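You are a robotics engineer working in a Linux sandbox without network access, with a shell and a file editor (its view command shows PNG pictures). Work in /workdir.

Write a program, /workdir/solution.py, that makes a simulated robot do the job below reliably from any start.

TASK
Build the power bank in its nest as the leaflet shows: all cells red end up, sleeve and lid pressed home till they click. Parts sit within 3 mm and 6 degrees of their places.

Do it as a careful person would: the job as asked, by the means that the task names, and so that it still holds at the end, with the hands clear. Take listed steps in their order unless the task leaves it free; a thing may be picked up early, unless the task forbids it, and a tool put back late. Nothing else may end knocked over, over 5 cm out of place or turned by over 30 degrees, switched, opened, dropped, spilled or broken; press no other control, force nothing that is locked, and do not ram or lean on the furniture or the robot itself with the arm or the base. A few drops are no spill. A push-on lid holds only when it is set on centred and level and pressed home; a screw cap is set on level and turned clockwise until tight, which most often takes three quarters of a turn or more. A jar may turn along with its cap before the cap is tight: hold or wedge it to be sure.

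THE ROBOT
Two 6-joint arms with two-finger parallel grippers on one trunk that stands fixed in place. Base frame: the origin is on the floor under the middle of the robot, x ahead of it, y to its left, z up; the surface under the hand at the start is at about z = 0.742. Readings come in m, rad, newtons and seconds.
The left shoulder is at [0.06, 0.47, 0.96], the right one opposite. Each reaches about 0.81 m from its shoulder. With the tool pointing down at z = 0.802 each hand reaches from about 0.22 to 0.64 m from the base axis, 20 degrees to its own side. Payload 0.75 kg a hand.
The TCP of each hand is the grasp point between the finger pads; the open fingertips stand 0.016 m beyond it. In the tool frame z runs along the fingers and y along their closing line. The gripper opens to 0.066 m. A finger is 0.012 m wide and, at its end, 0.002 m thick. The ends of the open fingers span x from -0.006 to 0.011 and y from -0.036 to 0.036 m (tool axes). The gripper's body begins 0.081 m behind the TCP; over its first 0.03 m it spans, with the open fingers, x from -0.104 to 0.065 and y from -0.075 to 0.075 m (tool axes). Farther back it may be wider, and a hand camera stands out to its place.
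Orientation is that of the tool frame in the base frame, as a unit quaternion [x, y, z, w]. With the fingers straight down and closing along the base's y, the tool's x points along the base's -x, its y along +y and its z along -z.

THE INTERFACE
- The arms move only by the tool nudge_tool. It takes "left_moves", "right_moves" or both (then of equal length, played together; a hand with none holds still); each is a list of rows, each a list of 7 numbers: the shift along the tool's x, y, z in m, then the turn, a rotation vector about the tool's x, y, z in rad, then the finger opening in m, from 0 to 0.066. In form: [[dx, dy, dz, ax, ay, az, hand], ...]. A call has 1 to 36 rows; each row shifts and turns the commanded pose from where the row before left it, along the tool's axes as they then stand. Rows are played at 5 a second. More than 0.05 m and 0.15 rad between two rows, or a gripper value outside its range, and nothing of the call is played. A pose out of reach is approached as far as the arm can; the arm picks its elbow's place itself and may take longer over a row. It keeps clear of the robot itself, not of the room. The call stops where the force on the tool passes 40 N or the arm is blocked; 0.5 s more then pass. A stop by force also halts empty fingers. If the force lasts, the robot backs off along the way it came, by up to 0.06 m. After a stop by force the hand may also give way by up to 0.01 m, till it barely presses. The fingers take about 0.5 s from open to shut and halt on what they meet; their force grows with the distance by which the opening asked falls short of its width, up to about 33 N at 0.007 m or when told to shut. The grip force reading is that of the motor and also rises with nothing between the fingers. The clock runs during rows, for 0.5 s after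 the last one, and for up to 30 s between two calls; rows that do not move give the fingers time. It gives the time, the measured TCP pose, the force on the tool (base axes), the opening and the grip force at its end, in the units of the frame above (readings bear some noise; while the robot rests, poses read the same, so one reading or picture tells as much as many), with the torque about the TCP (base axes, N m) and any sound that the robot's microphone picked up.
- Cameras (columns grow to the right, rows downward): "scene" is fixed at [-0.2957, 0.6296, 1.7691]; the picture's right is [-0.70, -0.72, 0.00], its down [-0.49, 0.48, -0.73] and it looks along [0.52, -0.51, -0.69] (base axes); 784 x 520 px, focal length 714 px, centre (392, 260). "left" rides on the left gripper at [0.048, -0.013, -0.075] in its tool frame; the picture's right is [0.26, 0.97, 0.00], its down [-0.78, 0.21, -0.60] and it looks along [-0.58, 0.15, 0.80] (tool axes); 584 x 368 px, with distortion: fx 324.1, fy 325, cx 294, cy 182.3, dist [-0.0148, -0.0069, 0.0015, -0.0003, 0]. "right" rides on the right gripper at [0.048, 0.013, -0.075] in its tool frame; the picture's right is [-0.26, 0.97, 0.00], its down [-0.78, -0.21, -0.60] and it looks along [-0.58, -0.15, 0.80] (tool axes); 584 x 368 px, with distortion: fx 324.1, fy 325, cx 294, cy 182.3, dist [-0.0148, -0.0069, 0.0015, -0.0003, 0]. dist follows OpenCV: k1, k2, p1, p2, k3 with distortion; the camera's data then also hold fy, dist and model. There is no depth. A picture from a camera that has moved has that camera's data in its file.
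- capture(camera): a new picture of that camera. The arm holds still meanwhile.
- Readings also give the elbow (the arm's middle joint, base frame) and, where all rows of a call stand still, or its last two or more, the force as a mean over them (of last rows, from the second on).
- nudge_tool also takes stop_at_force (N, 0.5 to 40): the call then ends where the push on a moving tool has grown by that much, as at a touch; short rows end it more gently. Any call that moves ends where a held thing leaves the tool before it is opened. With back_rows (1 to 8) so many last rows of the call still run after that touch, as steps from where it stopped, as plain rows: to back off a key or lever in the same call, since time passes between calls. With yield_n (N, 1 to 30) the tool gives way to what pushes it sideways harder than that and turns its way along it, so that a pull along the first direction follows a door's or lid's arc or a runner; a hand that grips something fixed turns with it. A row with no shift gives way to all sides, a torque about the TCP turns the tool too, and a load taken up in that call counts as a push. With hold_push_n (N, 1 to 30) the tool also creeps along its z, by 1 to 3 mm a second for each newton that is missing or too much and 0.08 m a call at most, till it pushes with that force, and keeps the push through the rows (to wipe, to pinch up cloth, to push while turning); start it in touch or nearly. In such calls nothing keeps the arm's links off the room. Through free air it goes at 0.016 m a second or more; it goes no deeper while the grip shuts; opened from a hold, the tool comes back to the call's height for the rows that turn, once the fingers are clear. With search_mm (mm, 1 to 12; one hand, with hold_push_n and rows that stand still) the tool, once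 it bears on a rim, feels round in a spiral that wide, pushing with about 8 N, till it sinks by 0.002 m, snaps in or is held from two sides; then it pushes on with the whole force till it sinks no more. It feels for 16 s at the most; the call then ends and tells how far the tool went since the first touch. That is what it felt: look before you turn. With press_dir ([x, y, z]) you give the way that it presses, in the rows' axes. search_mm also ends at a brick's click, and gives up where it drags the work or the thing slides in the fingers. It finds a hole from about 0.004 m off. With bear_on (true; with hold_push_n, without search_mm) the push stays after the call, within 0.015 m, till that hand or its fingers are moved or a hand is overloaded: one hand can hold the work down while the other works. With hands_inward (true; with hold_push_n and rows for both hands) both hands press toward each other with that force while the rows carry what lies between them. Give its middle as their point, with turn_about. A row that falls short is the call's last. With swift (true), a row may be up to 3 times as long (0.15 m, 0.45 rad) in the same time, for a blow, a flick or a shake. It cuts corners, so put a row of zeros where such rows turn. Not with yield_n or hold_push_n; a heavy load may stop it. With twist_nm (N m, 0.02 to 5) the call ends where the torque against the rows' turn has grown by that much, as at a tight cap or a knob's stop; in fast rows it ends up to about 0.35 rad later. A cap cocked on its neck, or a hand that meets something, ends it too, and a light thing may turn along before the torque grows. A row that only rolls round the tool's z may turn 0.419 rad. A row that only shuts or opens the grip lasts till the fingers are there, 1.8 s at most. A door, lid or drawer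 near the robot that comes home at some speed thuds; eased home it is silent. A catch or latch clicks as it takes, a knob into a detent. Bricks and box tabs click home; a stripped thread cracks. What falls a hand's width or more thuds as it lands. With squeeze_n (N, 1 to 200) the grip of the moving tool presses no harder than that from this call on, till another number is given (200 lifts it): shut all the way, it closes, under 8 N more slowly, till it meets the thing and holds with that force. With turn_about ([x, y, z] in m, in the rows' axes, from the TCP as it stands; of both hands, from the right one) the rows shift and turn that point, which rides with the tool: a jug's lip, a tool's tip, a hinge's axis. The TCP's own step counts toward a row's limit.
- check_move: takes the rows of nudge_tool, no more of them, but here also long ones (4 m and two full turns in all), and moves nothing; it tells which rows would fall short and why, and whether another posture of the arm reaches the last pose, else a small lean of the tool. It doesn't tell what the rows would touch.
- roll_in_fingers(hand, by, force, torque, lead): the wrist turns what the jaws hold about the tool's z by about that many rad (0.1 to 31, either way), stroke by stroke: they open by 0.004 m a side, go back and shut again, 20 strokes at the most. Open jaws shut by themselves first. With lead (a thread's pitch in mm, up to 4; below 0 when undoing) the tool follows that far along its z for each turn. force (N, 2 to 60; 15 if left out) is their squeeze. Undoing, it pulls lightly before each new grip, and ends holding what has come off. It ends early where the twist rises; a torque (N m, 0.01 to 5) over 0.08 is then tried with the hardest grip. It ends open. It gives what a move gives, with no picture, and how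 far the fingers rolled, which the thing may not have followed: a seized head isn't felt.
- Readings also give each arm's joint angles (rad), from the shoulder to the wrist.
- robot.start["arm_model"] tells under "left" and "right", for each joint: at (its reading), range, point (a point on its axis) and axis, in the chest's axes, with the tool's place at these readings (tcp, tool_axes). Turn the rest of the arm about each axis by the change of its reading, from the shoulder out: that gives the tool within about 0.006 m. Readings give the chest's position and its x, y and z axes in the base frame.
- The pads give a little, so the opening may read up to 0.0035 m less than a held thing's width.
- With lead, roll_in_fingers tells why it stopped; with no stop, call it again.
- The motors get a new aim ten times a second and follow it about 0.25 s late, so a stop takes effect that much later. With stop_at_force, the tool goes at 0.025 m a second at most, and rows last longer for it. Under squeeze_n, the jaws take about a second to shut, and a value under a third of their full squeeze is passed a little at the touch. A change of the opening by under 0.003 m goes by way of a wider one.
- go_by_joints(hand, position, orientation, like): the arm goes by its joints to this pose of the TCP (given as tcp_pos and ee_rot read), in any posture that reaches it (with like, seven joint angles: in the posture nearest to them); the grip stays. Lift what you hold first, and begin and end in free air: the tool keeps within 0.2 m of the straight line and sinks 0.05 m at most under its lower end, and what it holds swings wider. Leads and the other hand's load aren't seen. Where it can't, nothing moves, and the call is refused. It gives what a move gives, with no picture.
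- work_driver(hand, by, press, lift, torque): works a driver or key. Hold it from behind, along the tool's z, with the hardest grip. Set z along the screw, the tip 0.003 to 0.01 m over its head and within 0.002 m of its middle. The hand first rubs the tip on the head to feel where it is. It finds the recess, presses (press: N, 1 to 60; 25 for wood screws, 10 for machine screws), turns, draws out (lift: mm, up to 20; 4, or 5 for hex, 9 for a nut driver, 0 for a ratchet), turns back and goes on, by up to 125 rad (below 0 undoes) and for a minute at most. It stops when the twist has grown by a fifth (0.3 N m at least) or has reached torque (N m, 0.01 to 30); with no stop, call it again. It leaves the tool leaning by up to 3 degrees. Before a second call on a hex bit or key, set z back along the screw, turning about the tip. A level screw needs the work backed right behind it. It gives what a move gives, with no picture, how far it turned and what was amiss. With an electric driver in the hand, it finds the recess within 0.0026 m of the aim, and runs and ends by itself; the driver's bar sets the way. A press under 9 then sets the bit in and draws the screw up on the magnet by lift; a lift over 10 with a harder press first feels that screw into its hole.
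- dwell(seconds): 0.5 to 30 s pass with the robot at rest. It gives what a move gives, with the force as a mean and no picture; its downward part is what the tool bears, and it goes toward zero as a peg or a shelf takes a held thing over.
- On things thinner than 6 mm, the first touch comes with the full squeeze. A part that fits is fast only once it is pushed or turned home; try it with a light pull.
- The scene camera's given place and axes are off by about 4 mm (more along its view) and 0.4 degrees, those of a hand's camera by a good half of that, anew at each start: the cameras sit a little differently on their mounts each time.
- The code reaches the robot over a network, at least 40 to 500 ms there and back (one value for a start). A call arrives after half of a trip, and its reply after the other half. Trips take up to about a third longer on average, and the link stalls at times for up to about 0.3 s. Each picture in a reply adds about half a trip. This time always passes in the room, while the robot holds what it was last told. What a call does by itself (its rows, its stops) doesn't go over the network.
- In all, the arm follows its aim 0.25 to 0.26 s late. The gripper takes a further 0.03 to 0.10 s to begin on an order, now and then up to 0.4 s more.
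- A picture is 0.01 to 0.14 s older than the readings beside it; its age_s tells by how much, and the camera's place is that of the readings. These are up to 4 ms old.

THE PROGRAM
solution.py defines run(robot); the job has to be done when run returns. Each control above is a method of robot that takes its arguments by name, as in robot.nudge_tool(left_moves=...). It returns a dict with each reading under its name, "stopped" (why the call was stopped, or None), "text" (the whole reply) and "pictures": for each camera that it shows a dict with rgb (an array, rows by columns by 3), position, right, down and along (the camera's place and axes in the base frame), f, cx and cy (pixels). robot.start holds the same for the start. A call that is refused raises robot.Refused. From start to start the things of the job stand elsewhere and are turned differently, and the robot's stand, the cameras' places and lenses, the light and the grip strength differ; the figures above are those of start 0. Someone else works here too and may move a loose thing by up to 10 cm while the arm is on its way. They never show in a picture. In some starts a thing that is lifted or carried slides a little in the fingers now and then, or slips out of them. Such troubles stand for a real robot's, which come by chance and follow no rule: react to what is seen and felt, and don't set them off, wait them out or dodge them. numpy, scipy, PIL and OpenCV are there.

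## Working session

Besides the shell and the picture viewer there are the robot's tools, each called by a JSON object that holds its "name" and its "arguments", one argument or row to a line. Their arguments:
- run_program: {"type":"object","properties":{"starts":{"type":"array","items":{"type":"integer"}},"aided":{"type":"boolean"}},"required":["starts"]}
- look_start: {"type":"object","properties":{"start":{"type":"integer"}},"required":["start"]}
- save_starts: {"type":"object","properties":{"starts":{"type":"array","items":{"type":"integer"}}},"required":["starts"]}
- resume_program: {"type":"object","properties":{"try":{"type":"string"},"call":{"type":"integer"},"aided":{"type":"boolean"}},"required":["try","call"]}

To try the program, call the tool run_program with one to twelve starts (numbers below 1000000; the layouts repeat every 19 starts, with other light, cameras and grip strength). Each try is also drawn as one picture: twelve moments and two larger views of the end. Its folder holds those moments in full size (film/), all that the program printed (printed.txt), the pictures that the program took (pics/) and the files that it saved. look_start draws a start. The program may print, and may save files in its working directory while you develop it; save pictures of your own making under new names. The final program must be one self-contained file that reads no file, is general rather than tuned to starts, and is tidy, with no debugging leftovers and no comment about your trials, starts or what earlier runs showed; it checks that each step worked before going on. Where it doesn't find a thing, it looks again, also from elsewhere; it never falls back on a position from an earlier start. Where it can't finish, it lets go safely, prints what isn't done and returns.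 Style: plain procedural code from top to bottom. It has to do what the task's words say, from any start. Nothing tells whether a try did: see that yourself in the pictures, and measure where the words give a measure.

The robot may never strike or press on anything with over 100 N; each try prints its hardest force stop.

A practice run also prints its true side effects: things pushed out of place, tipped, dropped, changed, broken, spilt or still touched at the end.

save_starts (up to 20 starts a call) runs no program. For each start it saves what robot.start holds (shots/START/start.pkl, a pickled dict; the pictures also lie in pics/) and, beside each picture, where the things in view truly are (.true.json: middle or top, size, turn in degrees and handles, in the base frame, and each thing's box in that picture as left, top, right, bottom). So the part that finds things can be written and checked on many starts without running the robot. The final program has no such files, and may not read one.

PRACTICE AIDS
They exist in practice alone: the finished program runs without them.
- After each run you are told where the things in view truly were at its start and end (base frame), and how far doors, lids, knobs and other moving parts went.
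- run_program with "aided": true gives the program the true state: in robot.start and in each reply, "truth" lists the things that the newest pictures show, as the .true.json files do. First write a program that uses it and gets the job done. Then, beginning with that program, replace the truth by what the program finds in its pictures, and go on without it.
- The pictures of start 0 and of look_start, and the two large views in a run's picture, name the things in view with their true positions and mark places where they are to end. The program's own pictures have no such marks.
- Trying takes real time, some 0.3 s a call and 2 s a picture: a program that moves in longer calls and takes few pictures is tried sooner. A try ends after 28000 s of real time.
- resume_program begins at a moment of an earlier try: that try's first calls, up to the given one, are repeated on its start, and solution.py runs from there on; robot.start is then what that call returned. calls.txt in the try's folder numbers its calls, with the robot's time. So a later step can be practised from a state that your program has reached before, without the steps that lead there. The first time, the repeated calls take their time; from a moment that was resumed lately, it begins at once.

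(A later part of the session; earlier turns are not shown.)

{"name": "run_program", "arguments": {
  "starts": [76,62,71,72,75,70]
}}

```text
start 76: the program ran to its end; ended at 1261 s after 823 calls; force stops 0; side effects: none; picture: runs/058_start76/film.png
truly, at the start (base frame, m): bottom cap middle [0.288, -0.068, 0.749], turned 90.0 degrees; green contact board middle [0.411, -0.188, 0.756], turned -93.0 degrees; cell cage middle [0.322, 0.296, 0.782], turned 54.0 degrees; cell middle [0.484, 0.282, 0.772], turned -49.0 degrees; cell middle [0.415, 0.305, 0.779], turned -50.0 degrees; cell middle [0.415, 0.265, 0.779], turned -10.0 degrees; cell middle [0.415, 0.225, 0.779], turned 30.0 degrees; cell middle [0.299, 0.186, 0.774], turned -163.0 degrees; cell middle [0.315, 0.066, 0.774], turned 27.0 degrees; blue contact board middle [0.405, -0.288, 0.759], turned -93.0 degrees; red control board middle [0.399, -0.387, 0.76], turned -93.0 degrees; power button middle [0.339, 0.019, 0.748], turned 69.0 degrees; sleeve middle [0.297, -0.441, 0.781], turned -167.0 degrees; port lid middle [0.239, 0.064, 0.749], turned -74.0 degrees; leaflet middle [0.57, -0.006, 0.873], turned -91.0 degrees; board rest middle [0.405, -0.288, 0.748], turned -93.0 degrees
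truly, at the end (base frame, m): bottom cap middle [0.4, 0.0, 0.755], turned -90.0 degrees; red control board middle [0.399, 0.0, 0.836], turned -90.0 degrees; power button middle [0.387, 0.001, 0.84], turned 19.0 degrees; sleeve middle [0.4, 0.0, 0.795], turned 90.0 degrees; port lid middle [0.4, 0.0, 0.837], turned -89.0 degrees; board rest middle [0.405, -0.288, 0.748], turned -93.0 degrees; charger middle [0.243, -0.675, 0.753], turned -90.0 degrees; cable box middle [0.34, -0.675, 0.749], turned -92.0 degrees; cell stand middle [0.414, 0.245, 0.753], turned -90.0 degrees; boxed phone middle [0.12, -0.675, 0.75], turned -88.0 degrees
Setback: the lid does not sit in its place.
The power bank is built; sleeve and lid have clicked.
cap green cage c1 c4 c5 c3 c2 c6 blue red button sleeve <snap> [red -1.8 0.3] lid lid P <snap> | calls 823 views 139 cpu 148

start 62: the program ran to its end; ended at 875 s after 709 calls; force stops 0; side effects: none; picture: runs/058_start62/film.png
truly, at the start (base frame, m): bottom cap middle [0.307, 0.161, 0.749], turned 101.0 degrees; green contact board middle [0.361, -0.242, 0.756], turned -83.0 degrees; cell cage middle [0.245, 0.004, 0.782], turned -58.0 degrees; cell middle [0.296, 0.282, 0.774], turned 153.0 degrees; cell middle [0.302, 0.233, 0.774], turned -81.0 degrees; cell middle [0.509, 0.237, 0.772], turned 37.0 degrees; cell middle [0.415, 0.175, 0.779], turned 30.0 degrees; cell middle [0.319, 0.023, 0.774], turned -34.0 degrees; cell middle [0.305, -0.097, 0.774], turned 46.0 degrees; blue contact board middle [0.374, -0.342, 0.759], turned -83.0 degrees; red control board middle [0.388, -0.441, 0.76], turned -83.0 degrees; power button middle [0.298, -0.162, 0.748], turned 20.0 degrees; sleeve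 middle [0.57, -0.382, 0.779], turned 116.0 degrees; port lid middle [0.259, -0.426, 0.749], turned 12.0 degrees; cell stand middle [0.415, 0.195, 0.753], turned -90.0 degrees; leaflet middle [0.574, -0.05, 0.873], turned -90.0 degrees
truly, at the end (base frame, m): bottom cap middle [0.4, -0.05, 0.755], turned -90.0 degrees; cell cage middle [0.4, -0.05, 0.797], turned -90.0 degrees; cell middle [0.411, -0.072, 0.791], turned 39.0 degrees; cell middle [0.411, -0.05, 0.791], turned 143.0 degrees; cell middle [0.411, -0.028, 0.791], turned -45.0 degrees; red control board middle [0.399, -0.05, 0.836], turned -90.0 degrees; power button middle [0.387, -0.051, 0.84], turned -138.0 degrees; sleeve middle [0.4, -0.05, 0.795], turned -90.0 degrees; port lid middle [0.4, -0.05, 0.837], turned -90.0 degrees; board rest middle [0.374, -0.342, 0.748], turned -83.0 degrees; charger middle [0.243, -0.725, 0.753], turned -90.0 degrees; cable box middle [0.34, -0.725, 0.749], turned -92.0 degrees; cell stand middle [0.414, 0.196, 0.753], turned -90.0 degrees; boxed phone middle [0.12, -0.725, 0.75], turned -88.0 degrees
The power bank is built; sleeve and lid have clicked.
cap green cage c4 c5 c2 c1 c6 c3 blue red button sleeve <snap> [red -0.9 -0.1] lid P <snap> | calls 709 views 119 cpu 121

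start 71: the program ran to its end; ended at 1336 s after 886 calls; force stops 0; side effects: none; picture: runs/058_start71/film.png
truly, at the start (base frame, m): bottom cap middle [0.35, 0.066, 0.749], turned 158.0 degrees; green contact board middle [0.464, -0.172, 0.756], turned -91.0 degrees; cell cage middle [0.316, 0.276, 0.782], turned -110.0 degrees; cell middle [0.338, 0.376, 0.774], turned -140.0 degrees; cell middle [0.465, 0.305, 0.779], turned -50.0 degrees; cell middle [0.33, 0.205, 0.774], turned 128.0 degrees; cell middle [0.56, 0.248, 0.749], turned 87.0 degrees; cell middle [0.328, 0.153, 0.774], turned -123.0 degrees; cell middle [0.412, 0.063, 0.756], turned -12.0 degrees; blue contact board middle [0.463, -0.272, 0.759], turned -91.0 degrees; red control board middle [0.461, -0.372, 0.76], turned -91.0 degrees; power button middle [0.357, -0.181, 0.748], turned 125.0 degrees; sleeve middle [0.323, -0.094, 0.781], turned -55.0 degrees; port lid middle [0.35, -0.362, 0.749], turned 4.0 degrees; board rest middle [0.463, -0.272, 0.748], turned -91.0 degrees; cell stand middle [0.465, 0.245, 0.753], turned -90.0 degrees
truly, at the end (base frame, m): cell cage middle [0.45, 0.001, 0.797], turned 90.0 degrees; cell middle [0.462, -0.021, 0.791], turned -12.0 degrees; cell middle [0.462, 0.001, 0.791], turned -11.0 degrees; cell middle [0.44, 0.0, 0.791], turned -103.0 degrees; cell middle [0.44, -0.021, 0.791], turned 56.0 degrees; blue contact board middle [0.451, 0.001, 0.827], turned -89.0 degrees; red control board middle [0.45, 0.001, 0.836], turned -91.0 degrees; sleeve middle [0.45, 0.0, 0.795], turned -89.0 degrees; port lid middle [0.45, 0.0, 0.837], turned -89.0 degrees; charger middle [0.293, -0.675, 0.753], turned -90.0 degrees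; boxed phone middle [0.17, -0.675, 0.75], turned -88.0 degrees; cable box middle [0.39, -0.675, 0.749], turned -92.0 degrees; board rest middle [0.463, -0.272, 0.748], turned -91.0 degrees; cell stand middle [0.465, 0.245, 0.753], turned -90.0 degrees
Setback: the cell is no longer in the fingers.
The power bank is built; sleeve and lid have clicked.
c4~ c1~ c1~ cap green cage c1 c4 c2 c3 c6 c6 c6 c5 blue red button sleeve <snap> [red -1.6 1.1] lid P <snap> | calls 886 views 146 cpu 172

start 72: the program ran to its end; ended at 1065 s after 781 calls; force stops 0; side effects: none; picture: runs/058_start72/film.png
truly, at the start (base frame, m): bottom cap middle [0.389, 0.363, 0.749], turned -12.0 degrees; green contact board middle [0.515, -0.22, 0.756], turned -90.0 degrees; cell cage middle [0.365, 0.049, 0.782], turned 159.0 degrees; cell middle [0.381, 0.247, 0.774], turned 92.0 degrees; cell middle [0.359, 0.188, 0.774], turned 72.0 degrees; cell middle [0.506, 0.233, 0.779], turned -4.0 degrees; cell middle [0.545, 0.193, 0.774], turned -171.0 degrees; cell middle [0.342, 0.111, 0.774], turned -84.0 degrees; cell middle [0.499, -0.034, 0.781], turned -36.0 degrees; blue contact board middle [0.515, -0.32, 0.759], turned -90.0 degrees; red control board middle [0.515, -0.42, 0.76], turned -90.0 degrees; power button middle [0.39, -0.17, 0.748], turned -171.0 degrees; sleeve middle [0.357, -0.057, 0.781], turned -78.0 degrees; port lid middle [0.391, -0.242, 0.749], turned -57.0 degrees; cell stand middle [0.508, 0.214, 0.753], turned -84.0 degrees; board rest middle [0.515, -0.32, 0.748], turned -90.0 degrees
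truly, at the end (base frame, m): bottom cap middle [0.5, -0.05, 0.755], turned 90.0 degrees; green contact board middle [0.5, -0.051, 0.757], turned -90.0 degrees; cell cage middle [0.5, -0.051, 0.797], turned -89.0 degrees; cell middle [0.488, -0.028, 0.791], turned 169.0 degrees; cell middle [0.51, -0.072, 0.791], turned 147.0 degrees; cell middle [0.489, -0.051, 0.791], turned 13.0 degrees; cell middle [0.511, -0.05, 0.791], turned -169.0 degrees; cell middle [0.511, -0.028, 0.791], turned -135.0 degrees; cell middle [0.489, -0.073, 0.791], turned -30.0 degrees; power button middle [0.487, -0.051, 0.84], turned 104.0 degrees; sleeve middle [0.5, -0.05, 0.795], turned -89.0 degrees; port lid middle [0.5, -0.05, 0.837], turned -90.0 degrees; board rest middle [0.515, -0.32, 0.748], turned -90.0 degrees; charger middle [0.343, -0.725, 0.753], turned -90.0 degrees; boxed phone middle [0.22, -0.725, 0.75], turned -88.0 degrees; cable box middle [0.44, -0.725, 0.749], turned -92.0 degrees
The power bank is built; sleeve and lid have clicked.
c3~ cap green cage~ cage c3 c5 c6 c4 c1 c2 blue red button sleeve <snap> [red -1.2 -0.7] lid P <snap> | calls 781 views 134 cpu 133

start 75: the program ran to its end; ended at 1076 s after 789 calls; force stops 0; side effects: none; picture: runs/058_start75/film.png
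truly, at the start (base frame, m): bottom cap middle [0.415, -0.129, 0.749], turned 170.0 degrees; green contact board middle [0.565, -0.17, 0.756], turned -90.0 degrees; cell middle [0.681, 0.365, 0.772], turned -4.0 degrees; cell middle [0.638, 0.288, 0.772], turned -69.0 degrees; cell middle [0.434, 0.165, 0.774], turned -125.0 degrees; cell middle [0.501, 0.182, 0.774], turned -52.0 degrees; cell middle [0.559, 0.209, 0.779], turned 71.0 degrees; cell middle [0.406, 0.106, 0.774], turned 179.0 degrees; blue contact board middle [0.565, -0.27, 0.759], turned -90.0 degrees; red control board middle [0.565, -0.37, 0.76], turned -90.0 degrees; power button middle [0.468, 0.069, 0.748], turned -109.0 degrees; sleeve middle [0.46, -0.379, 0.781], turned -62.0 degrees; port lid middle [0.434, -0.246, 0.749], turned 17.0 degrees; divider middle [0.336, 0.855, 0.787], turned 0.0 degrees; divider middle [0.368, 0.855, 0.787], turned 0.0 degrees; divider middle [0.4, 0.855, 0.787], turned 0.0 degrees
truly, at the end (base frame, m): bottom cap middle [0.55, 0.0, 0.755], turned -90.0 degrees; red control board middle [0.552, 0.0, 0.836], turned -90.0 degrees; power button middle [0.54, 0.0, 0.84], turned -143.0 degrees; sleeve middle [0.55, 0.0, 0.795], turned 89.0 degrees; port lid middle [0.55, 0.0, 0.837], turned -91.0 degrees; boxed phone middle [0.27, -0.675, 0.75], turned -88.0 degrees; charger middle [0.393, -0.675, 0.753], turned -90.0 degrees; cable box middle [0.49, -0.675, 0.749], turned -92.0 degrees; cell stand middle [0.557, 0.269, 0.753], turned -89.0 degrees; board rest middle [0.565, -0.27, 0.748], turned -90.0 degrees
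Setback: the cap does not sit in its place.
The power bank is built; sleeve and lid have clicked.
cap cap green cage c4 c5 c6 c3 c1 c2 blue red button sleeve <snap> [red -0.1 1.1] lid P <snap> | calls 789 views 132 cpu 139

start 70: the program ran to its end; ended at 1231 s after 1004 calls; force stops 0; side effects: none; picture: runs/058_start70/film.png
truly, at the start (base frame, m): bottom cap middle [0.432, -0.032, 0.749], turned -178.0 degrees; green contact board middle [0.564, -0.253, 0.756], turned -93.0 degrees; cell cage middle [0.439, 0.199, 0.782], turned -103.0 degrees; cell middle [0.654, 0.352, 0.749], turned -89.0 degrees; cell middle [0.6, 0.189, 0.774], turned 24.0 degrees; cell middle [0.457, 0.131, 0.774], turned -51.0 degrees; cell middle [0.547, 0.166, 0.779], turned 30.0 degrees; cell middle [0.595, -0.029, 0.751], turned -90.0 degrees; cell middle [0.412, -0.127, 0.774], turned 163.0 degrees; blue contact board middle [0.559, -0.353, 0.759], turned -93.0 degrees; red control board middle [0.555, -0.452, 0.76], turned -93.0 degrees; power button middle [0.487, -0.203, 0.748], turned -65.0 degrees; sleeve middle [0.442, -0.428, 0.781], turned 81.0 degrees; port lid middle [0.44, -0.284, 0.749], turned -115.0 degrees; board rest middle [0.559, -0.353, 0.748], turned -93.0 degrees; cell stand middle [0.547, 0.186, 0.753], turned -90.0 degrees
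truly, at the end (base frame, m): bottom cap middle [0.55, -0.1, 0.755], turned -90.0 degrees; cell cage middle [0.55, -0.1, 0.797], turned -90.0 degrees; cell middle [0.561, -0.122, 0.791], turned 30.0 degrees; cell middle [0.561, -0.099, 0.791], turned 81.0 degrees; cell middle [0.539, -0.078, 0.791], turned -140.0 degrees; cell middle [0.539, -0.1, 0.791], turned -1.0 degrees; cell middle [0.539, -0.122, 0.791], turned 66.0 degrees; cell middle [0.561, -0.077, 0.791], turned -123.0 degrees; red control board middle [0.551, -0.099, 0.836], turned -89.0 degrees; power button middle [0.539, -0.1, 0.84], turned -114.0 degrees; sleeve middle [0.55, -0.1, 0.795], turned -90.0 degrees; port lid middle [0.55, -0.1, 0.837], turned -89.0 degrees; divider middle [0.336, 0.755, 0.787], turned 0.0 degrees; divider middle [0.368, 0.755, 0.787], turned 0.0 degrees; board rest middle [0.559, -0.353, 0.748], turned -93.0 degrees; divider middle [0.4, 0.755, 0.787], turned 0.0 degrees
The power bank is built; sleeve and lid have clicked.
c2~ c2~ c1~ c1~ cap green cage~ cage c1 c5 c6 c2~ c2 c3~ c3 c4~ c4 blue red button sleeve <snap> [red -0.5 0.8] lid P <snap> | calls 1004 views 166 cpu 170
```

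View /workdir/runs/058_start76/film.png

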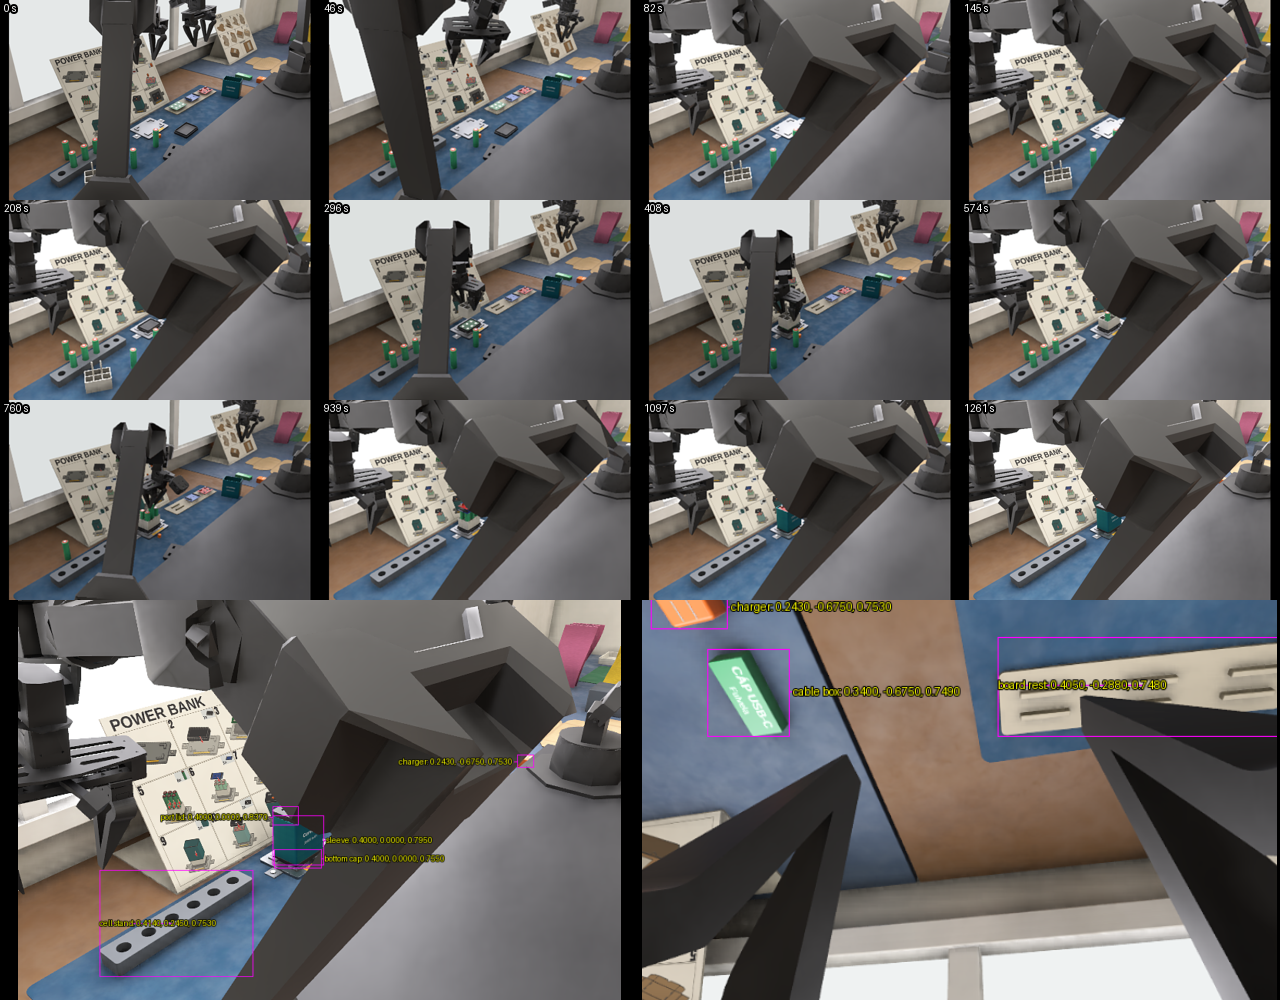

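```bash
cd /workdir; cp -r src bak/src_i; grep -n -E "==|!!|way |heard|sits|  at|push|NEST" runs/058_start76/dbg.txt | tail -42 | cut -c1-170; echo; grep -n -E "==|!!|way |heard|sits|  at|held" runs/058_start75/dbg.txt | head -24 | cut -c1-170
```

```text
556:[623]   way button  seat  left cost 3.2 final True tilt 16 camup False tip -0.0 0.0 5.4 lift 1 to 385.7 -2.2 835.5 t 1.7
557:[623] == button at 336.1 17.1 747.3 yaw -11 tilt 0 left final True t 948
570:[640]   way button held seat  left cost 2.3 final True tilt 18 camup False tip -1.0 -0.3 4.6 lift 1 to 385.9 -2.1 835.5 t 0.1
584:[654]   at -1.5 0.5 1.6 0.6 0.5 -0.1 lift 0.0012 p -9.0
586:[660]   sits True -0.3 0.5 -0.4 0.8 0.7 0.0
589:[660]   way sleeve  seat  right cost 2.9 final True tilt 16 camup True tip 0.0 0.0 56.4 lift 2 to 397.3 -1.7 755.2 t 0.5
590:[660] == sleeve at 291.0 -442.6 781.3 yaw 13 tilt 0 right final True t 1005
604:[678]   way sleeve held seat  right cost 2.4 final True tilt 16 camup True tip -0.6 0.1 55.3 lift 2 to 397.3 -1.7 755.2 t 0.4
634:[708]   at 0.2 -0.6 2.3 -0.1 0.2 0.3 lift 0.002 p -2.2
635:[709]       push 1 0.3 -0.6 1.8 -0.1 0.2 0.5 p -0.5 F 1.1 -0.4 5.0 lead -0.1 -4.1 -4.9 -0.6 1.2 2.7 dq 0.1 0.7 0.5 0.0 -1.3 -2.7
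636:[710]    heard snap
637:[710]       push 1.5 0.5 -0.4 1.2 -0.1 0.1 0.4 p 0.2 F 1.9 3.0 4.8 lead -0.2 -2.1 -6.9 -1.2 6.2 2.2 dq 0.2 0.7 3.0 0.3 -6.0 -2.2
641:[716]   way lid  seat  right cost 19.4 final True tilt 44 camup False tip 24.0 0.2 8.9 lift 2 to 396.7 -2.0 831.5 t 2.7
642:[716]   way lid  seat free right cost 19.4 final True tilt 44 camup False tip 24.0 0.2 8.9 lift 2 to 396.7 -2.0 831.5 t 2.8
643:[716] == lid at 236.1 63.9 748.0 yaw -74 tilt 0 right final True t 1082
654:[729]   way lid held seat  right cost 4.5 final True tilt 44 camup False tip 23.2 -0.2 8.9 lift 2 to 396.6 -2.0 831.4 t 0.3
671:[745]   at 0.0 0.3 2.3 -0.5 0.3 0.0 lift 0.0025 p -6.0
673:[751]   sits False 0.7 3.6 3.1 1.9 0.0 -1.0
676:[755]   sits False 0.7 3.7 3.1 1.7 0.1 -1.2
677:[755]   sits False 1.5 2.2 1.0 0.6 -0.5 -1.3
680:[759]   sits False 0.8 3.0 2.6 1.9 0.1 -1.0
681:[759]   sits False 1.2 3.2 2.0 1.6 -0.3 -1.1
683:[761] !! Setback: the lid does not sit in its place.
686:[764]   sits False 0.5 2.7 3.6 1.6 0.4 -0.9
687:[764]   way lid  seat  right cost 3.6 final True tilt 16 camup True tip 0.0 0.0 6.9 lift 2 to 396.7 -2.5 831.5 t 0.5
688:[764] == lid at 397.2 -0.0 841.6 yaw -91 tilt 2 right final True t 1172
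698:[777]   way lid held seat  right cost 2.5 final True tilt 16 camup True tip 0.3 -0.0 6.4 lift 2 to 396.7 -2.6 831.6 t 0.3
714:[793]   at -0.2 -0.1 2.8 -0.7 0.3 0.4 lift 0.0025 p -4.2
716:[799]   sits True -0.8 0.6 1.7 -0.1 0.3 0.3
717:[799] == press lid 11
722:[807]       push 1 398.4 -3.4 847.5 p -2.2 F -2.9 -3.9 2.8 lead 1.0 -6.0 -6.6 -1.9 2.6 1.4 dq -1.0 2.7 2.2 1.5 -2.7 -1.4
723:[808]       push 1.5 398.7 -3.3 847.2 p 0.0 F 3.0 2.6 7.1 lead 0.7 -2.5 -6.4 -0.7 4.8 0.1 dq -0.7 3.1 2.5 0.1 -4.6 -0.1
724:[809]       push 2 398.6 -3.3 847.1 p 1.1 F -1.7 -3.3 5.0 lead 0.6 -0.8 -6.1 -1.0 5.1 0.1 dq -0.6 3.1 2.8 0.1 -4.7 -0.1
725:[810]       push 3.5 398.7 -3.2 847.0 p 3.9 F 5.0 6.1 9.8 lead 0.6 3.0 -4.6 -1.5 6.9 1.0 dq -0.6 3.3 3.0 0.0 -5.7 -1.0
726:[811]       push 5 398.3 -3.1 846.9 p 6.8 F -5.1 -7.5 8.4 lead 0.4 7.1 -3.4 -3.5 7.8 1.2 dq -0.4 3.2 3.5 1.4 -5.9 -1.2
727:[812]       push 6 398.3 -3.3 846.7 p 8.4 F -7.4 -9.2 7.7 lead 0.4 6.7 3.3 -2.8 1.0 -1.1 dq -0.4 6.2 -2.1 0.3 1.4 1.1
728:[813]       push 7 398.8 -3.2 846.3 p 11.6 F 3.2 2.6 13.8 lead 0.5 12.2 2.9 -2.4 5.5 -2.1 dq -0.5 6.3 -0.7 -0.5 -2.7 2.1
729:[814]    heard snap
730:[814]       push 8 398.6 -3.3 845.7 p 13.0 F -6.1 -7.1 11.6 lead 0.4 12.1 7.9 -2.1 1.1 -1.0 dq -0.4 9.1 -4.5 -1.2 2.2 1.0
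733:[822]   NEST True 0.5 2.4 84.5 0.3 -0.0 0.5
734:[823] !! The power bank is built; sleeve and lid have clicked.
735:[823] !! cap green cage c1 c4 c5 c3 c2 c6 blue red button sleeve <snap> [red -1.8 0.3] lid lid P <snap> | calls 823 views 139 cpu 148

33:[49]   way cap  seat  right cost 15.0 final True tilt 44 camup False tip 24.0 -0.0 5.9 lift 0 to 551.9 0.1 748.0 t 0.2
34:[49] == cap at 416.7 -129.8 747.9 yaw 170 tilt 1 right final True t 86
45:[65]   held -0.2 -0.1 -1.0 0.0 -0.1 -0.6 gap 0.0528
46:[65]   way cap held seat  right cost 12.4 final True tilt 44 camup False tip 23.4 -0.2 5.1 lift 0 to 552.3 0.8 748.1 t 0.2
63:[81]   at 0.2 0.3 -0.7 -0.1 -0.2 0.2 lift 0.0 p -3.3
65:[88]   sits False -0.5 5.5 1.4 3.0 -0.2 -0.7
68:[91]   sits False -0.5 4.2 2.1 3.3 0.6 -0.1
71:[94]   sits False -0.7 3.9 2.7 3.2 0.2 -0.5
73:[97] !! Setback: the cap does not sit in its place.
76:[100]   sits False -0.9 4.5 3.0 3.7 0.2 -0.1
77:[100]   way cap  seat  right cost 17.3 final True tilt 44 camup False tip 24.0 0.0 7.9 lift 0 to 551.5 -0.1 748.2 t 0.2
78:[100] == cap at 550.5 4.0 757.7 yaw -90 tilt 4 right final True t 165
90:[116]   held 11.2 -0.1 5.7 -0.2 19.6 0.4 gap 0.0528
91:[116]   way cap held seat  None t 0.1
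105:[130]   at 0.2 -0.3 -1.0 -0.3 0.0 0.3 lift 0.0 p -7.1
107:[137]   sits True 0.0 1.3 -0.8 -0.4 -0.3 -0.3
108:[137]   way green  seat  right cost 12.1 final True tilt 44 camup False tip -16.0 0.0 1.9 lift 13 to 551.4 0.3 755.5 t 0.2
109:[137] == green at 566.4 -171.0 755.3 yaw 90 tilt 0 right final True t 212
121:[153]   held -1.2 -0.3 -1.2 0.3 -0.7 0.2 gap 0.0445
122:[153]   way green held seat  right cost 10.4 final True tilt 43 camup False tip -16.0 0.2 0.4 lift 13 to 551.7 0.2 755.5 t 0.1
147:[177]   at 0.1 -0.3 10.7 -0.2 0.2 0.2 lift 0.013000000000000001 p -14.1
149:[183]   sits True 0.3 -0.1 -0.0 0.1 -0.0 0.3
150:[183]   way cage  seat  left cost 11.2 final True tilt 44 camup False tip -16.0 0.0 21.4 lift 0 to 551.5 -0.2 757.2 t 0.2
151:[183] == cage at 463.4 342.5 782.6 yaw -3 tilt 0 left final True t 261
```

{"name": "run_program", "arguments": {
  "starts": [77,78,79,80,82,83,84,85,86,87,88,93]
}}

```text
start 77: the simulator could not run this start; take another

start 78: the program ran to its end; ended at 1400 s after 755 calls; force stops 0; side effects: none; picture: runs/059_start78/film.png
truly, at the start (base frame, m): bottom cap middle [0.326, -0.039, 0.749], turned 22.0 degrees; green contact board middle [0.465, -0.22, 0.756], turned -90.0 degrees; cell cage middle [0.445, 0.407, 0.782], turned 91.0 degrees; cell middle [0.379, 0.336, 0.774], turned 134.0 degrees; cell middle [0.561, 0.253, 0.772], turned 169.0 degrees; cell middle [0.465, 0.215, 0.779], turned -10.0 degrees; cell middle [0.516, 0.182, 0.774], turned 95.0 degrees; cell middle [0.353, 0.045, 0.774], turned 109.0 degrees; cell middle [0.362, -0.142, 0.774], turned -126.0 degrees; blue contact board middle [0.465, -0.32, 0.759], turned -90.0 degrees; red control board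 middle [0.465, -0.42, 0.76], turned -90.0 degrees; power button middle [0.353, -0.194, 0.748], turned 164.0 degrees; sleeve middle [0.334, -0.413, 0.781], turned -106.0 degrees; port lid middle [0.352, -0.306, 0.749], turned 157.0 degrees; cell stand middle [0.465, 0.195, 0.753], turned -90.0 degrees; board rest middle [0.465, -0.32, 0.748], turned -90.0 degrees
truly, at the end (base frame, m): bottom cap middle [0.45, -0.05, 0.755], turned 90.0 degrees; red control board middle [0.45, -0.049, 0.836], turned -90.0 degrees; power button middle [0.438, -0.049, 0.84], turned -74.0 degrees; sleeve middle [0.45, -0.05, 0.795], turned 90.0 degrees; port lid middle [0.45, -0.05, 0.837], turned -90.0 degrees; board rest middle [0.465, -0.32, 0.748], turned -90.0 degrees; charger middle [0.293, -0.725, 0.753], turned -90.0 degrees; cable box middle [0.39, -0.725, 0.749], turned -92.0 degrees; cell stand middle [0.464, 0.195, 0.753], turned -90.0 degrees; divider middle [0.268, 0.805, 0.787], turned 0.0 degrees; divider middle [0.3, 0.805, 0.787], turned 0.0 degrees; divider middle [0.236, 0.805, 0.787], turned 0.0 degrees; divider middle [0.332, 0.805, 0.787], turned 0.0 degrees; divider middle [0.362, 0.805, 0.787], turned 0.0 degrees; divider middle [0.396, 0.805, 0.787], turned 0.0 degrees; divider stand middle [0.315, 0.805, 0.753], turned -90.0 degrees
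Setback: the cap is not where it was.
Setback: the right arm did not get there (stopped in row 34 (right hand): the held thing left the tool; the commanded pose is now the measured one).
The power bank is built; sleeve and lid have clicked.
cap cap green cage c2 c6 c1 c3 c5 c4 blue red button sleeve <snap> [red 0.3 -0.0] lid lid P <snap> | calls 755 views 129 cpu 213

start 79: the program ran to its end; ended at 2137 s after 1127 calls; force stops 0; side effects: none; picture: runs/059_start79/film.png
truly, at the start (base frame, m): bottom cap middle [0.389, 0.126, 0.749], turned -121.0 degrees; green contact board middle [0.514, -0.225, 0.756], turned -94.0 degrees; cell cage middle [0.385, 0.392, 0.782], turned -170.0 degrees; cell middle [0.603, 0.346, 0.749], turned -93.0 degrees; cell middle [0.447, 0.31, 0.774], turned -27.0 degrees; cell middle [0.611, 0.234, 0.749], turned 93.0 degrees; cell middle [0.519, 0.161, 0.779], turned 30.0 degrees; cell middle [0.503, -0.039, 0.781], turned 166.0 degrees; blue contact board middle [0.508, -0.325, 0.759], turned -94.0 degrees; red control board middle [0.502, -0.425, 0.76], turned -94.0 degrees; power button middle [0.435, -0.264, 0.748], turned -80.0 degrees; sleeve middle [0.38, -0.367, 0.781], turned -52.0 degrees; port lid middle [0.375, -0.034, 0.749], turned -89.0 degrees; cell stand middle [0.519, 0.181, 0.753], turned -90.0 degrees; leaflet middle [0.668, -0.026, 0.873], turned -91.0 degrees; board rest middle [0.508, -0.325, 0.748], turned -94.0 degrees
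truly, at the end (base frame, m): bottom cap middle [0.5, -0.05, 0.755], turned -90.0 degrees; cell cage middle [0.5, -0.05, 0.798], turned 90.0 degrees; cell middle [0.511, -0.028, 0.791], turned 169.0 degrees; cell middle [0.511, -0.072, 0.791], turned 10.0 degrees; cell middle [0.7, 0.198, 0.749], turned 103.0 degrees; cell middle [0.511, -0.05, 0.791], turned 38.0 degrees; cell middle [0.489, -0.028, 0.791], turned 119.0 degrees; cell middle [0.489, -0.072, 0.791], turned 165.0 degrees; blue contact board middle [0.508, -0.325, 0.759], turned -94.0 degrees; red control board middle [0.502, -0.425, 0.76], turned -94.0 degrees; sleeve middle [0.38, -0.367, 0.781], turned -52.0 degrees; port lid middle [0.375, -0.034, 0.749], turned -89.0 degrees; board rest middle [0.508, -0.325, 0.748], turned -94.0 degrees; charger middle [0.343, -0.725, 0.753], turned -90.0 degrees; cable box middle [0.44, -0.725, 0.749], turned -92.0 degrees; divider middle [0.286, 0.805, 0.787], turned 0.0 degrees
Setback: the cell is not where it was.
Setback: the cell is not in the fingers.
Setback: the cage does not sit in its place.
Setback: the cell is not where it was.
Setback: no way is found to take the cell to its place.
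Setback: no way is found to take the cell to its place.
Setback: the fingers cannot get at the cell.
Setback: no way is found to take the cell to its place.
Setback: the fingers cannot get at the cell.
Setback: no way is found to take the cell to its place.
Not done: cell, blue, red, button, sleeve, lid.
c6~ c1~ c1~ c2~ c3~ c3~ c2~ cap green cage cage c6 c3 c5 c1 c4 c2 slide slide | calls 1127 views 254 cpu 485

start 80: the program ran to its end; ended at 1214 s after 730 calls; force stops 0; side effects: none; picture: runs/059_start80/film.png
truly, at the start (base frame, m): bottom cap middle [0.348, 0.08, 0.749], turned -175.0 degrees; green contact board middle [0.46, -0.214, 0.756], turned -87.0 degrees; cell cage middle [0.352, 0.297, 0.782], turned -160.0 degrees; cell middle [0.605, 0.341, 0.772], turned -56.0 degrees; cell middle [0.465, 0.305, 0.779], turned -50.0 degrees; cell middle [0.282, 0.234, 0.774], turned 79.0 degrees; cell middle [0.392, 0.187, 0.774], turned -22.0 degrees; cell middle [0.283, 0.153, 0.774], turned 177.0 degrees; cell middle [0.302, -0.025, 0.774], turned -118.0 degrees; blue contact board middle [0.466, -0.314, 0.759], turned -87.0 degrees; red control board middle [0.472, -0.413, 0.76], turned -87.0 degrees; power button middle [0.317, -0.395, 0.748], turned -179.0 degrees; sleeve middle [0.34, -0.288, 0.781], turned 173.0 degrees; port lid middle [0.341, -0.14, 0.749], turned 29.0 degrees; cell stand middle [0.465, 0.245, 0.753], turned -90.0 degrees; leaflet middle [0.624, 0.0, 0.873], turned -90.0 degrees
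truly, at the end (base frame, m): bottom cap middle [0.45, 0.0, 0.755], turned -90.0 degrees; red control board middle [0.45, 0.0, 0.836], turned -90.0 degrees; power button middle [0.438, 0.0, 0.84], turned 10.0 degrees; sleeve middle [0.45, 0.0, 0.795], turned 90.0 degrees; port lid middle [0.45, 0.0, 0.837], turned -90.0 degrees; charger middle [0.293, -0.675, 0.753], turned -90.0 degrees; board rest middle [0.466, -0.314, 0.748], turned -87.0 degrees; cable box middle [0.39, -0.675, 0.749], turned -92.0 degrees; cell stand middle [0.464, 0.245, 0.753], turned -90.0 degrees
Setback: the button is not where it was.
The power bank is built; sleeve and lid have clicked.
cap green cage c2 c6 c1 c5 c4 c3 blue red button button sleeve <snap> [red -0.8 -0.4] lid P <snap> | calls 730 views 124 cpu 196

start 82: the program ran to its end; ended at 1468 s after 723 calls; force stops 0; side effects: none; picture: runs/059_start82/film.png
truly, at the start (base frame, m): bottom cap middle [0.381, 0.144, 0.749], turned -37.0 degrees; green contact board middle [0.464, -0.216, 0.756], turned -87.0 degrees; cell cage middle [0.37, 0.306, 0.782], turned 65.0 degrees; cell middle [0.297, 0.27, 0.774], turned -86.0 degrees; cell middle [0.633, 0.286, 0.772], turned 39.0 degrees; cell middle [0.465, 0.265, 0.779], turned -10.0 degrees; cell middle [0.465, 0.225, 0.779], turned 30.0 degrees; cell middle [0.465, 0.185, 0.779], turned 70.0 degrees; cell middle [0.325, 0.064, 0.774], turned -103.0 degrees; blue contact board middle [0.47, -0.316, 0.759], turned -87.0 degrees; red control board middle [0.476, -0.416, 0.76], turned -87.0 degrees; sleeve middle [0.321, -0.328, 0.781], turned -161.0 degrees; port lid middle [0.333, -0.127, 0.749], turned 110.0 degrees; board rest middle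 [0.47, -0.316, 0.748], turned -87.0 degrees; cell stand middle [0.465, 0.245, 0.753], turned -90.0 degrees; leaflet middle [0.632, 0.0, 0.873], turned -90.0 degrees
truly, at the end (base frame, m): bottom cap middle [0.45, 0.0, 0.755], turned 89.0 degrees; cell cage middle [0.45, 0.0, 0.797], turned 89.0 degrees; blue contact board middle [0.451, 0.001, 0.827], turned -91.0 degrees; red control board middle [0.449, 0.0, 0.836], turned -90.0 degrees; power button middle [0.438, 0.0, 0.84], turned 44.0 degrees; sleeve middle [0.45, 0.0, 0.795], turned 89.0 degrees; port lid middle [0.45, 0.0, 0.837], turned -91.0 degrees; charger middle [0.293, -0.675, 0.753], turned -90.0 degrees; board rest middle [0.47, -0.316, 0.748], turned -87.0 degrees; cable box middle [0.39, -0.675, 0.749], turned -92.0 degrees; cell stand middle [0.463, 0.245, 0.753], turned -90.0 degrees
The power bank is built; sleeve and lid have clicked.
cap green cage c4 c6 c1 c2 c5 c3 blue red button sleeve <snap> [red -1.5 -0.2] lid P <snap> | calls 723 views 129 cpu 198

start 83: the simulator could not run this start; take another

start 84: the simulator could not run this start; take another

start 85: the program did not end by itself; ended at 75 s after 43 calls; force stops 0; side effects: none; picture: runs/059_start85/film.png
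truly, at the start (base frame, m): bottom cap middle [0.378, -0.061, 0.749], turned -129.0 degrees; green contact board middle [0.498, -0.159, 0.756], turned -91.0 degrees; cell cage middle [0.372, 0.233, 0.782], turned 145.0 degrees; cell middle [0.58, 0.351, 0.772], turned -129.0 degrees; cell middle [0.415, 0.375, 0.774], turned 138.0 degrees; cell middle [0.502, 0.258, 0.779], turned -3.0 degrees; cell middle [0.506, 0.218, 0.779], turned 37.0 degrees; cell middle [0.345, 0.125, 0.774], turned 86.0 degrees; cell middle [0.437, 0.157, 0.774], turned 18.0 degrees; blue contact board middle [0.496, -0.259, 0.759], turned -91.0 degrees; red control board middle [0.495, -0.359, 0.76], turned -91.0 degrees; power button middle [0.363, -0.297, 0.748], turned -25.0 degrees; sleeve middle [0.42, -0.448, 0.781], turned -2.0 degrees; port lid middle [0.372, -0.204, 0.749], turned -122.0 degrees; board rest middle [0.496, -0.259, 0.748], turned -91.0 degrees; leaflet middle [0.671, -0.055, 0.873], turned -91.0 degrees
truly, at the end (base frame, m): bottom cap middle [0.378, -0.061, 0.749], turned -129.0 degrees; green contact board middle [0.498, -0.159, 0.756], turned -91.0 degrees; cell cage middle [0.372, 0.233, 0.782], turned 145.0 degrees; cell middle [0.58, 0.351, 0.772], turned -129.0 degrees; cell middle [0.502, 0.258, 0.779], turned -3.0 degrees; cell middle [0.506, 0.218, 0.779], turned 37.0 degrees; cell middle [0.345, 0.125, 0.774], turned 86.0 degrees; cell middle [0.437, 0.157, 0.774], turned 18.0 degrees; blue contact board middle [0.496, -0.259, 0.759], turned -91.0 degrees; red control board middle [0.495, -0.359, 0.76], turned -91.0 degrees; power button middle [0.363, -0.297, 0.748], turned -25.0 degrees; sleeve middle [0.42, -0.448, 0.781], turned -2.0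 degrees; port lid middle [0.372, -0.204, 0.749], turned -122.0 degrees; board rest middle [0.496, -0.259, 0.748], turned -91.0 degrees; cable box middle [0.44, -0.675, 0.749], turned -92.0 degrees; charger middle [0.343, -0.675, 0.753], turned -90.0 degrees

start 86: the program ran to its end; ended at 1327 s after 723 calls; force stops 0; side effects: none; picture: runs/059_start86/film.png
truly, at the start (base frame, m): bottom cap middle [0.408, 0.102, 0.749], turned -59.0 degrees; green contact board middle [0.511, -0.262, 0.756], turned -88.0 degrees; cell cage middle [0.403, -0.097, 0.782], turned -100.0 degrees; cell middle [0.451, 0.326, 0.774], turned 41.0 degrees; cell middle [0.517, 0.207, 0.779], turned -46.0 degrees; cell middle [0.403, 0.209, 0.774], turned 28.0 degrees; cell middle [0.523, 0.128, 0.779], turned 34.0 degrees; cell middle [0.431, 0.005, 0.774], turned -50.0 degrees; cell middle [0.374, -0.172, 0.774], turned 123.0 degrees; blue contact board middle [0.514, -0.362, 0.759], turned -88.0 degrees; red control board middle [0.517, -0.462, 0.76], turned -88.0 degrees; power button middle [0.427, -0.173, 0.748], turned 152.0 degrees; sleeve middle [0.391, -0.382, 0.781], turned 44.0 degrees; port lid middle [0.452, -0.59, 0.748], turned 131.0 degrees; cell stand middle [0.522, 0.148, 0.753], turned -86.0 degrees; board rest middle [0.514, -0.362, 0.748], turned -88.0 degrees
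truly, at the end (base frame, m): bottom cap middle [0.501, -0.099, 0.755], turned 90.0 degrees; green contact board middle [0.5, -0.099, 0.757], turned -90.0 degrees; cell cage middle [0.501, -0.1, 0.797], turned -90.0 degrees; cell middle [0.489, -0.077, 0.791], turned 101.0 degrees; cell middle [0.512, -0.099, 0.791], turned -33.0 degrees; cell middle [0.511, -0.122, 0.791], turned 69.0 degrees; cell middle [0.49, -0.1, 0.791], turned -11.0 degrees; cell middle [0.511, -0.078, 0.791], turned -54.0 degrees; cell middle [0.49, -0.122, 0.791], turned -124.0 degrees; blue contact board middle [0.501, -0.1, 0.827], turned -90.0 degrees; red control board middle [0.501, -0.1, 0.836], turned -88.0 degrees; power button middle [0.49, -0.1, 0.84], turned 69.0 degrees; sleeve middle [0.501, -0.099, 0.795], turned -90.0 degrees; board rest middle [0.514, -0.362, 0.748], turned -88.0 degrees; divider middle [0.286, 0.755, 0.787], turned 0.0 degrees; divider middle [0.318, 0.755, 0.787], turned 0.0 degrees
The power bank is built; sleeve and lid have clicked.
cap~ cap green cage c1 c4 c6 c5 c2 c3 blue red button sleeve <snap> [red -0.1 -0.4] lid <snap> | calls 723 views 120 cpu 180

start 87: the program ran to its end; ended at 1445 s after 790 calls; force stops 0; side effects: none; picture: runs/059_start87/film.png
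truly, at the start (base frame, m): bottom cap middle [0.351, -0.169, 0.749], turned 156.0 degrees; green contact board middle [0.466, -0.208, 0.756], turned -90.0 degrees; cell cage middle [0.596, 0.358, 0.78], turned 39.0 degrees; cell middle [0.384, 0.383, 0.774], turned 2.0 degrees; cell middle [0.38, 0.254, 0.774], turned 91.0 degrees; cell middle [0.572, 0.246, 0.772], turned -178.0 degrees; cell middle [0.338, 0.146, 0.774], turned 29.0 degrees; cell middle [0.396, 0.127, 0.774], turned 176.0 degrees; cell middle [0.332, 0.042, 0.774], turned -18.0 degrees; blue contact board middle [0.465, -0.308, 0.759], turned -90.0 degrees; red control board middle [0.465, -0.408, 0.76], turned -90.0 degrees; power button middle [0.437, -0.09, 0.748], turned 2.0 degrees; sleeve middle [0.325, -0.448, 0.781], turned 17.0 degrees; port lid middle [0.318, -0.334, 0.749], turned -85.0 degrees; board rest middle [0.465, -0.308, 0.748], turned -90.0 degrees; cell stand middle [0.465, 0.245, 0.753], turned -90.0 degrees
truly, at the end (base frame, m): bottom cap middle [0.45, 0.0, 0.755], turned 90.0 degrees; red control board middle [0.449, -0.001, 0.836], turned -90.0 degrees; power button middle [0.437, -0.001, 0.84], turned -47.0 degrees; sleeve middle [0.45, 0.0, 0.795], turned -90.0 degrees; port lid middle [0.45, 0.0, 0.837], turned -90.0 degrees; charger middle [0.293, -0.675, 0.753], turned -90.0 degrees; board rest middle [0.465, -0.307, 0.748], turned -90.0 degrees; boxed phone middle [0.17, -0.675, 0.75], turned -88.0 degrees; cable box middle [0.39, -0.675, 0.749], turned -92.0 degrees; cell stand middle [0.465, 0.245, 0.753], turned -90.0 degrees
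Setback: the green is not in the fingers.
Setback: the right arm did not get there (stopped in row 7 (right hand): the held thing left the tool; the commanded pose is now the measured one).
Setback: no way is found to take the green to its place.
Setback: no way is found to take the green to its place.
Setback: the cell is no longer in the fingers.
The power bank is built; sleeve and lid have clicked.
cap green green <thud> slide green cage c1 c4 c5 c5 c3 c6 c2 blue red button sleeve <snap> [red -1.5 -0.9] lid P <snap> | calls 790 views 137 cpu 254

start 88: the program ran to its end; ended at 1283 s after 667 calls; force stops 0; side effects: none; picture: runs/059_start88/film.png
truly, at the start (base frame, m): bottom cap middle [0.347, 0.163, 0.749], turned -80.0 degrees; green contact board middle [0.426, -0.199, 0.756], turned -86.0 degrees; cell cage middle [0.375, 0.253, 0.782], turned -1.0 degrees; cell middle [0.575, 0.343, 0.772], turned -66.0 degrees; cell middle [0.362, 0.335, 0.774], turned -109.0 degrees; cell middle [0.416, 0.165, 0.774], turned -59.0 degrees; cell middle [0.48, 0.2, 0.779], turned 31.0 degrees; cell middle [0.481, 0.16, 0.779], turned 71.0 degrees; cell middle [0.309, -0.186, 0.774], turned -64.0 degrees; blue contact board middle [0.434, -0.299, 0.759], turned -86.0 degrees; red control board middle [0.441, -0.398, 0.76], turned -86.0 degrees; power button middle [0.313, -0.275, 0.748], turned 61.0 degrees; sleeve middle [0.363, -0.079, 0.781], turned -73.0 degrees; port lid middle [0.322, 0.041, 0.749], turned 82.0 degrees; cell stand middle [0.48, 0.22, 0.753], turned -89.0 degrees; leaflet middle [0.624, 0.0, 0.873], turned -90.0 degrees
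truly, at the end (base frame, m): bottom cap middle [0.45, 0.0, 0.755], turned -90.0 degrees; red control board middle [0.451, 0.0, 0.836], turned -90.0 degrees; power button middle [0.44, 0.0, 0.84], turned -130.0 degrees; sleeve middle [0.45, 0.0, 0.795], turned -90.0 degrees; port lid middle [0.45, 0.0, 0.837], turned -90.0 degrees; board rest middle [0.434, -0.299, 0.748], turned -86.0 degrees; charger middle [0.293, -0.675, 0.753], turned -90.0 degrees; cable box middle [0.39, -0.675, 0.749], turned -92.0 degrees; cell stand middle [0.479, 0.22, 0.753], turned -89.0 degrees
The power bank is built; sleeve and lid have clicked.
cap green cage c4 c1 c3 c2 c5 c6 blue red button sleeve <snap> [red -0.3 0.2] lid P <snap> | calls 667 views 117 cpu 200

start 93: the simulator could not run this start; take another
```

```bash
cd /workdir; ls runs | grep 059; ls -la runs/059_start85; cat runs/059_start85/printed.txt | tail; tail -5 runs/059_start85/dbg.txt; tail -3 runs/059_start85/calls.txt | cut -c1-200; free -m; df -h . | tail -1; dmesg 2>/dev/null | tail -5; cat /sys/fs/cgroup/memory.events 2>/dev/null; cat /sys/fs/cgroup/memory.max /sys/fs/cgroup/memory.peak 2>/dev/null; ps aux --sort=-rss | head -5
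```

```text
059_start77
059_start78
059_start79
059_start80
059_start82
059_start83
059_start84
059_start85
059_start86
059_start87
059_start88
059_start93
total 1440
drwxr-xr-x   4 agent agent    4096 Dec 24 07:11 .
drwxr-xr-x 118 agent agent    4096 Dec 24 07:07 ..
-rw-r--r--   1 agent agent     872 Jan  1  1970 calls.txt
-rw-r--r--   1 agent agent    2325 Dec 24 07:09 dbg.txt
drwxr-xr-x   2 agent agent    4096 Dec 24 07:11 film
-rw-r--r--   1 agent agent 1319295 Jan  1  1970 film.png
drwxr-xr-x   2 agent agent    4096 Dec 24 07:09 pics
-rw-r--r--   1 agent agent       0 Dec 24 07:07 printed.txt
-rw-r--r--   1 agent agent  125437 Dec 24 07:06 solution.py
[33]   look8r: lid 1.00/0.4/2.8 green 0.98/0.8/2.9 blue 0.87/1.0/3.0 red 0.89/1.0/3.1 button 0.70/1.0/3.2
[36]   look9r: lid 0.93/0.9/0.3 blue 0.88/1.0/0.4 red 0.88/1.0/0.2 cap 0.82/0.5/0.4 button 0.68/1.0/0.3
[36]   FOUND sleeve at 425.0 -452.1 781.6 yaw 178 tilt 0
[39]   look10r: nest 0.96/0.3/0.1 green 0.98/0.8/0.3 blue 0.85/0.8/0.4 red 0.92/0.7/0.6 sleeve 0.99/0.2/0.5
[42]   look11r: nest 0.87/1.0/0.3 stand 0.99/0.5/0.2 cage 0.93/0.2/0.4 green 0.93/1.0/0.3 blue 0.86/1.0/0.3 red 0.87/0.7/0.3 cell 1? 0.90/0.1/0.1 cell 2? 0.95/0.1/0.1 cell 5 0.67/1.0/0.2
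41 68.9 s go_by_joints
42 69.0 s capture
43 74.9 s nudge_tool
               total        used        free      shared  buff/cache   available
Mem:            3984         365        3490          13         363        3619
Swap:              0           0           0
/dev/vda        252G  5.3G   76G   7% /
USER       PID %CPU %MEM    VSZ   RSS TTY      STAT START   TIME COMMAND
root         1  0.6  0.3  67068 15032 ?        S<Ll Dec23   4:31 /process_api --firecracker-init --addr 0.0.0.0:2024 --max-ws-buffer-size 32768 --block-local-connections --log-vsock-port 5002 --control-vsock-port 5001 --listen-vsock-port 2024 --tcp-readiness-only --auth-required
agent     4104  0.0  0.1   7112  4236 ?        R    08:04   0:00 ps aux --sort=-rss
agent     4105  0.0  0.0   7696  3256 ?        S    08:04   0:00 head -5
```

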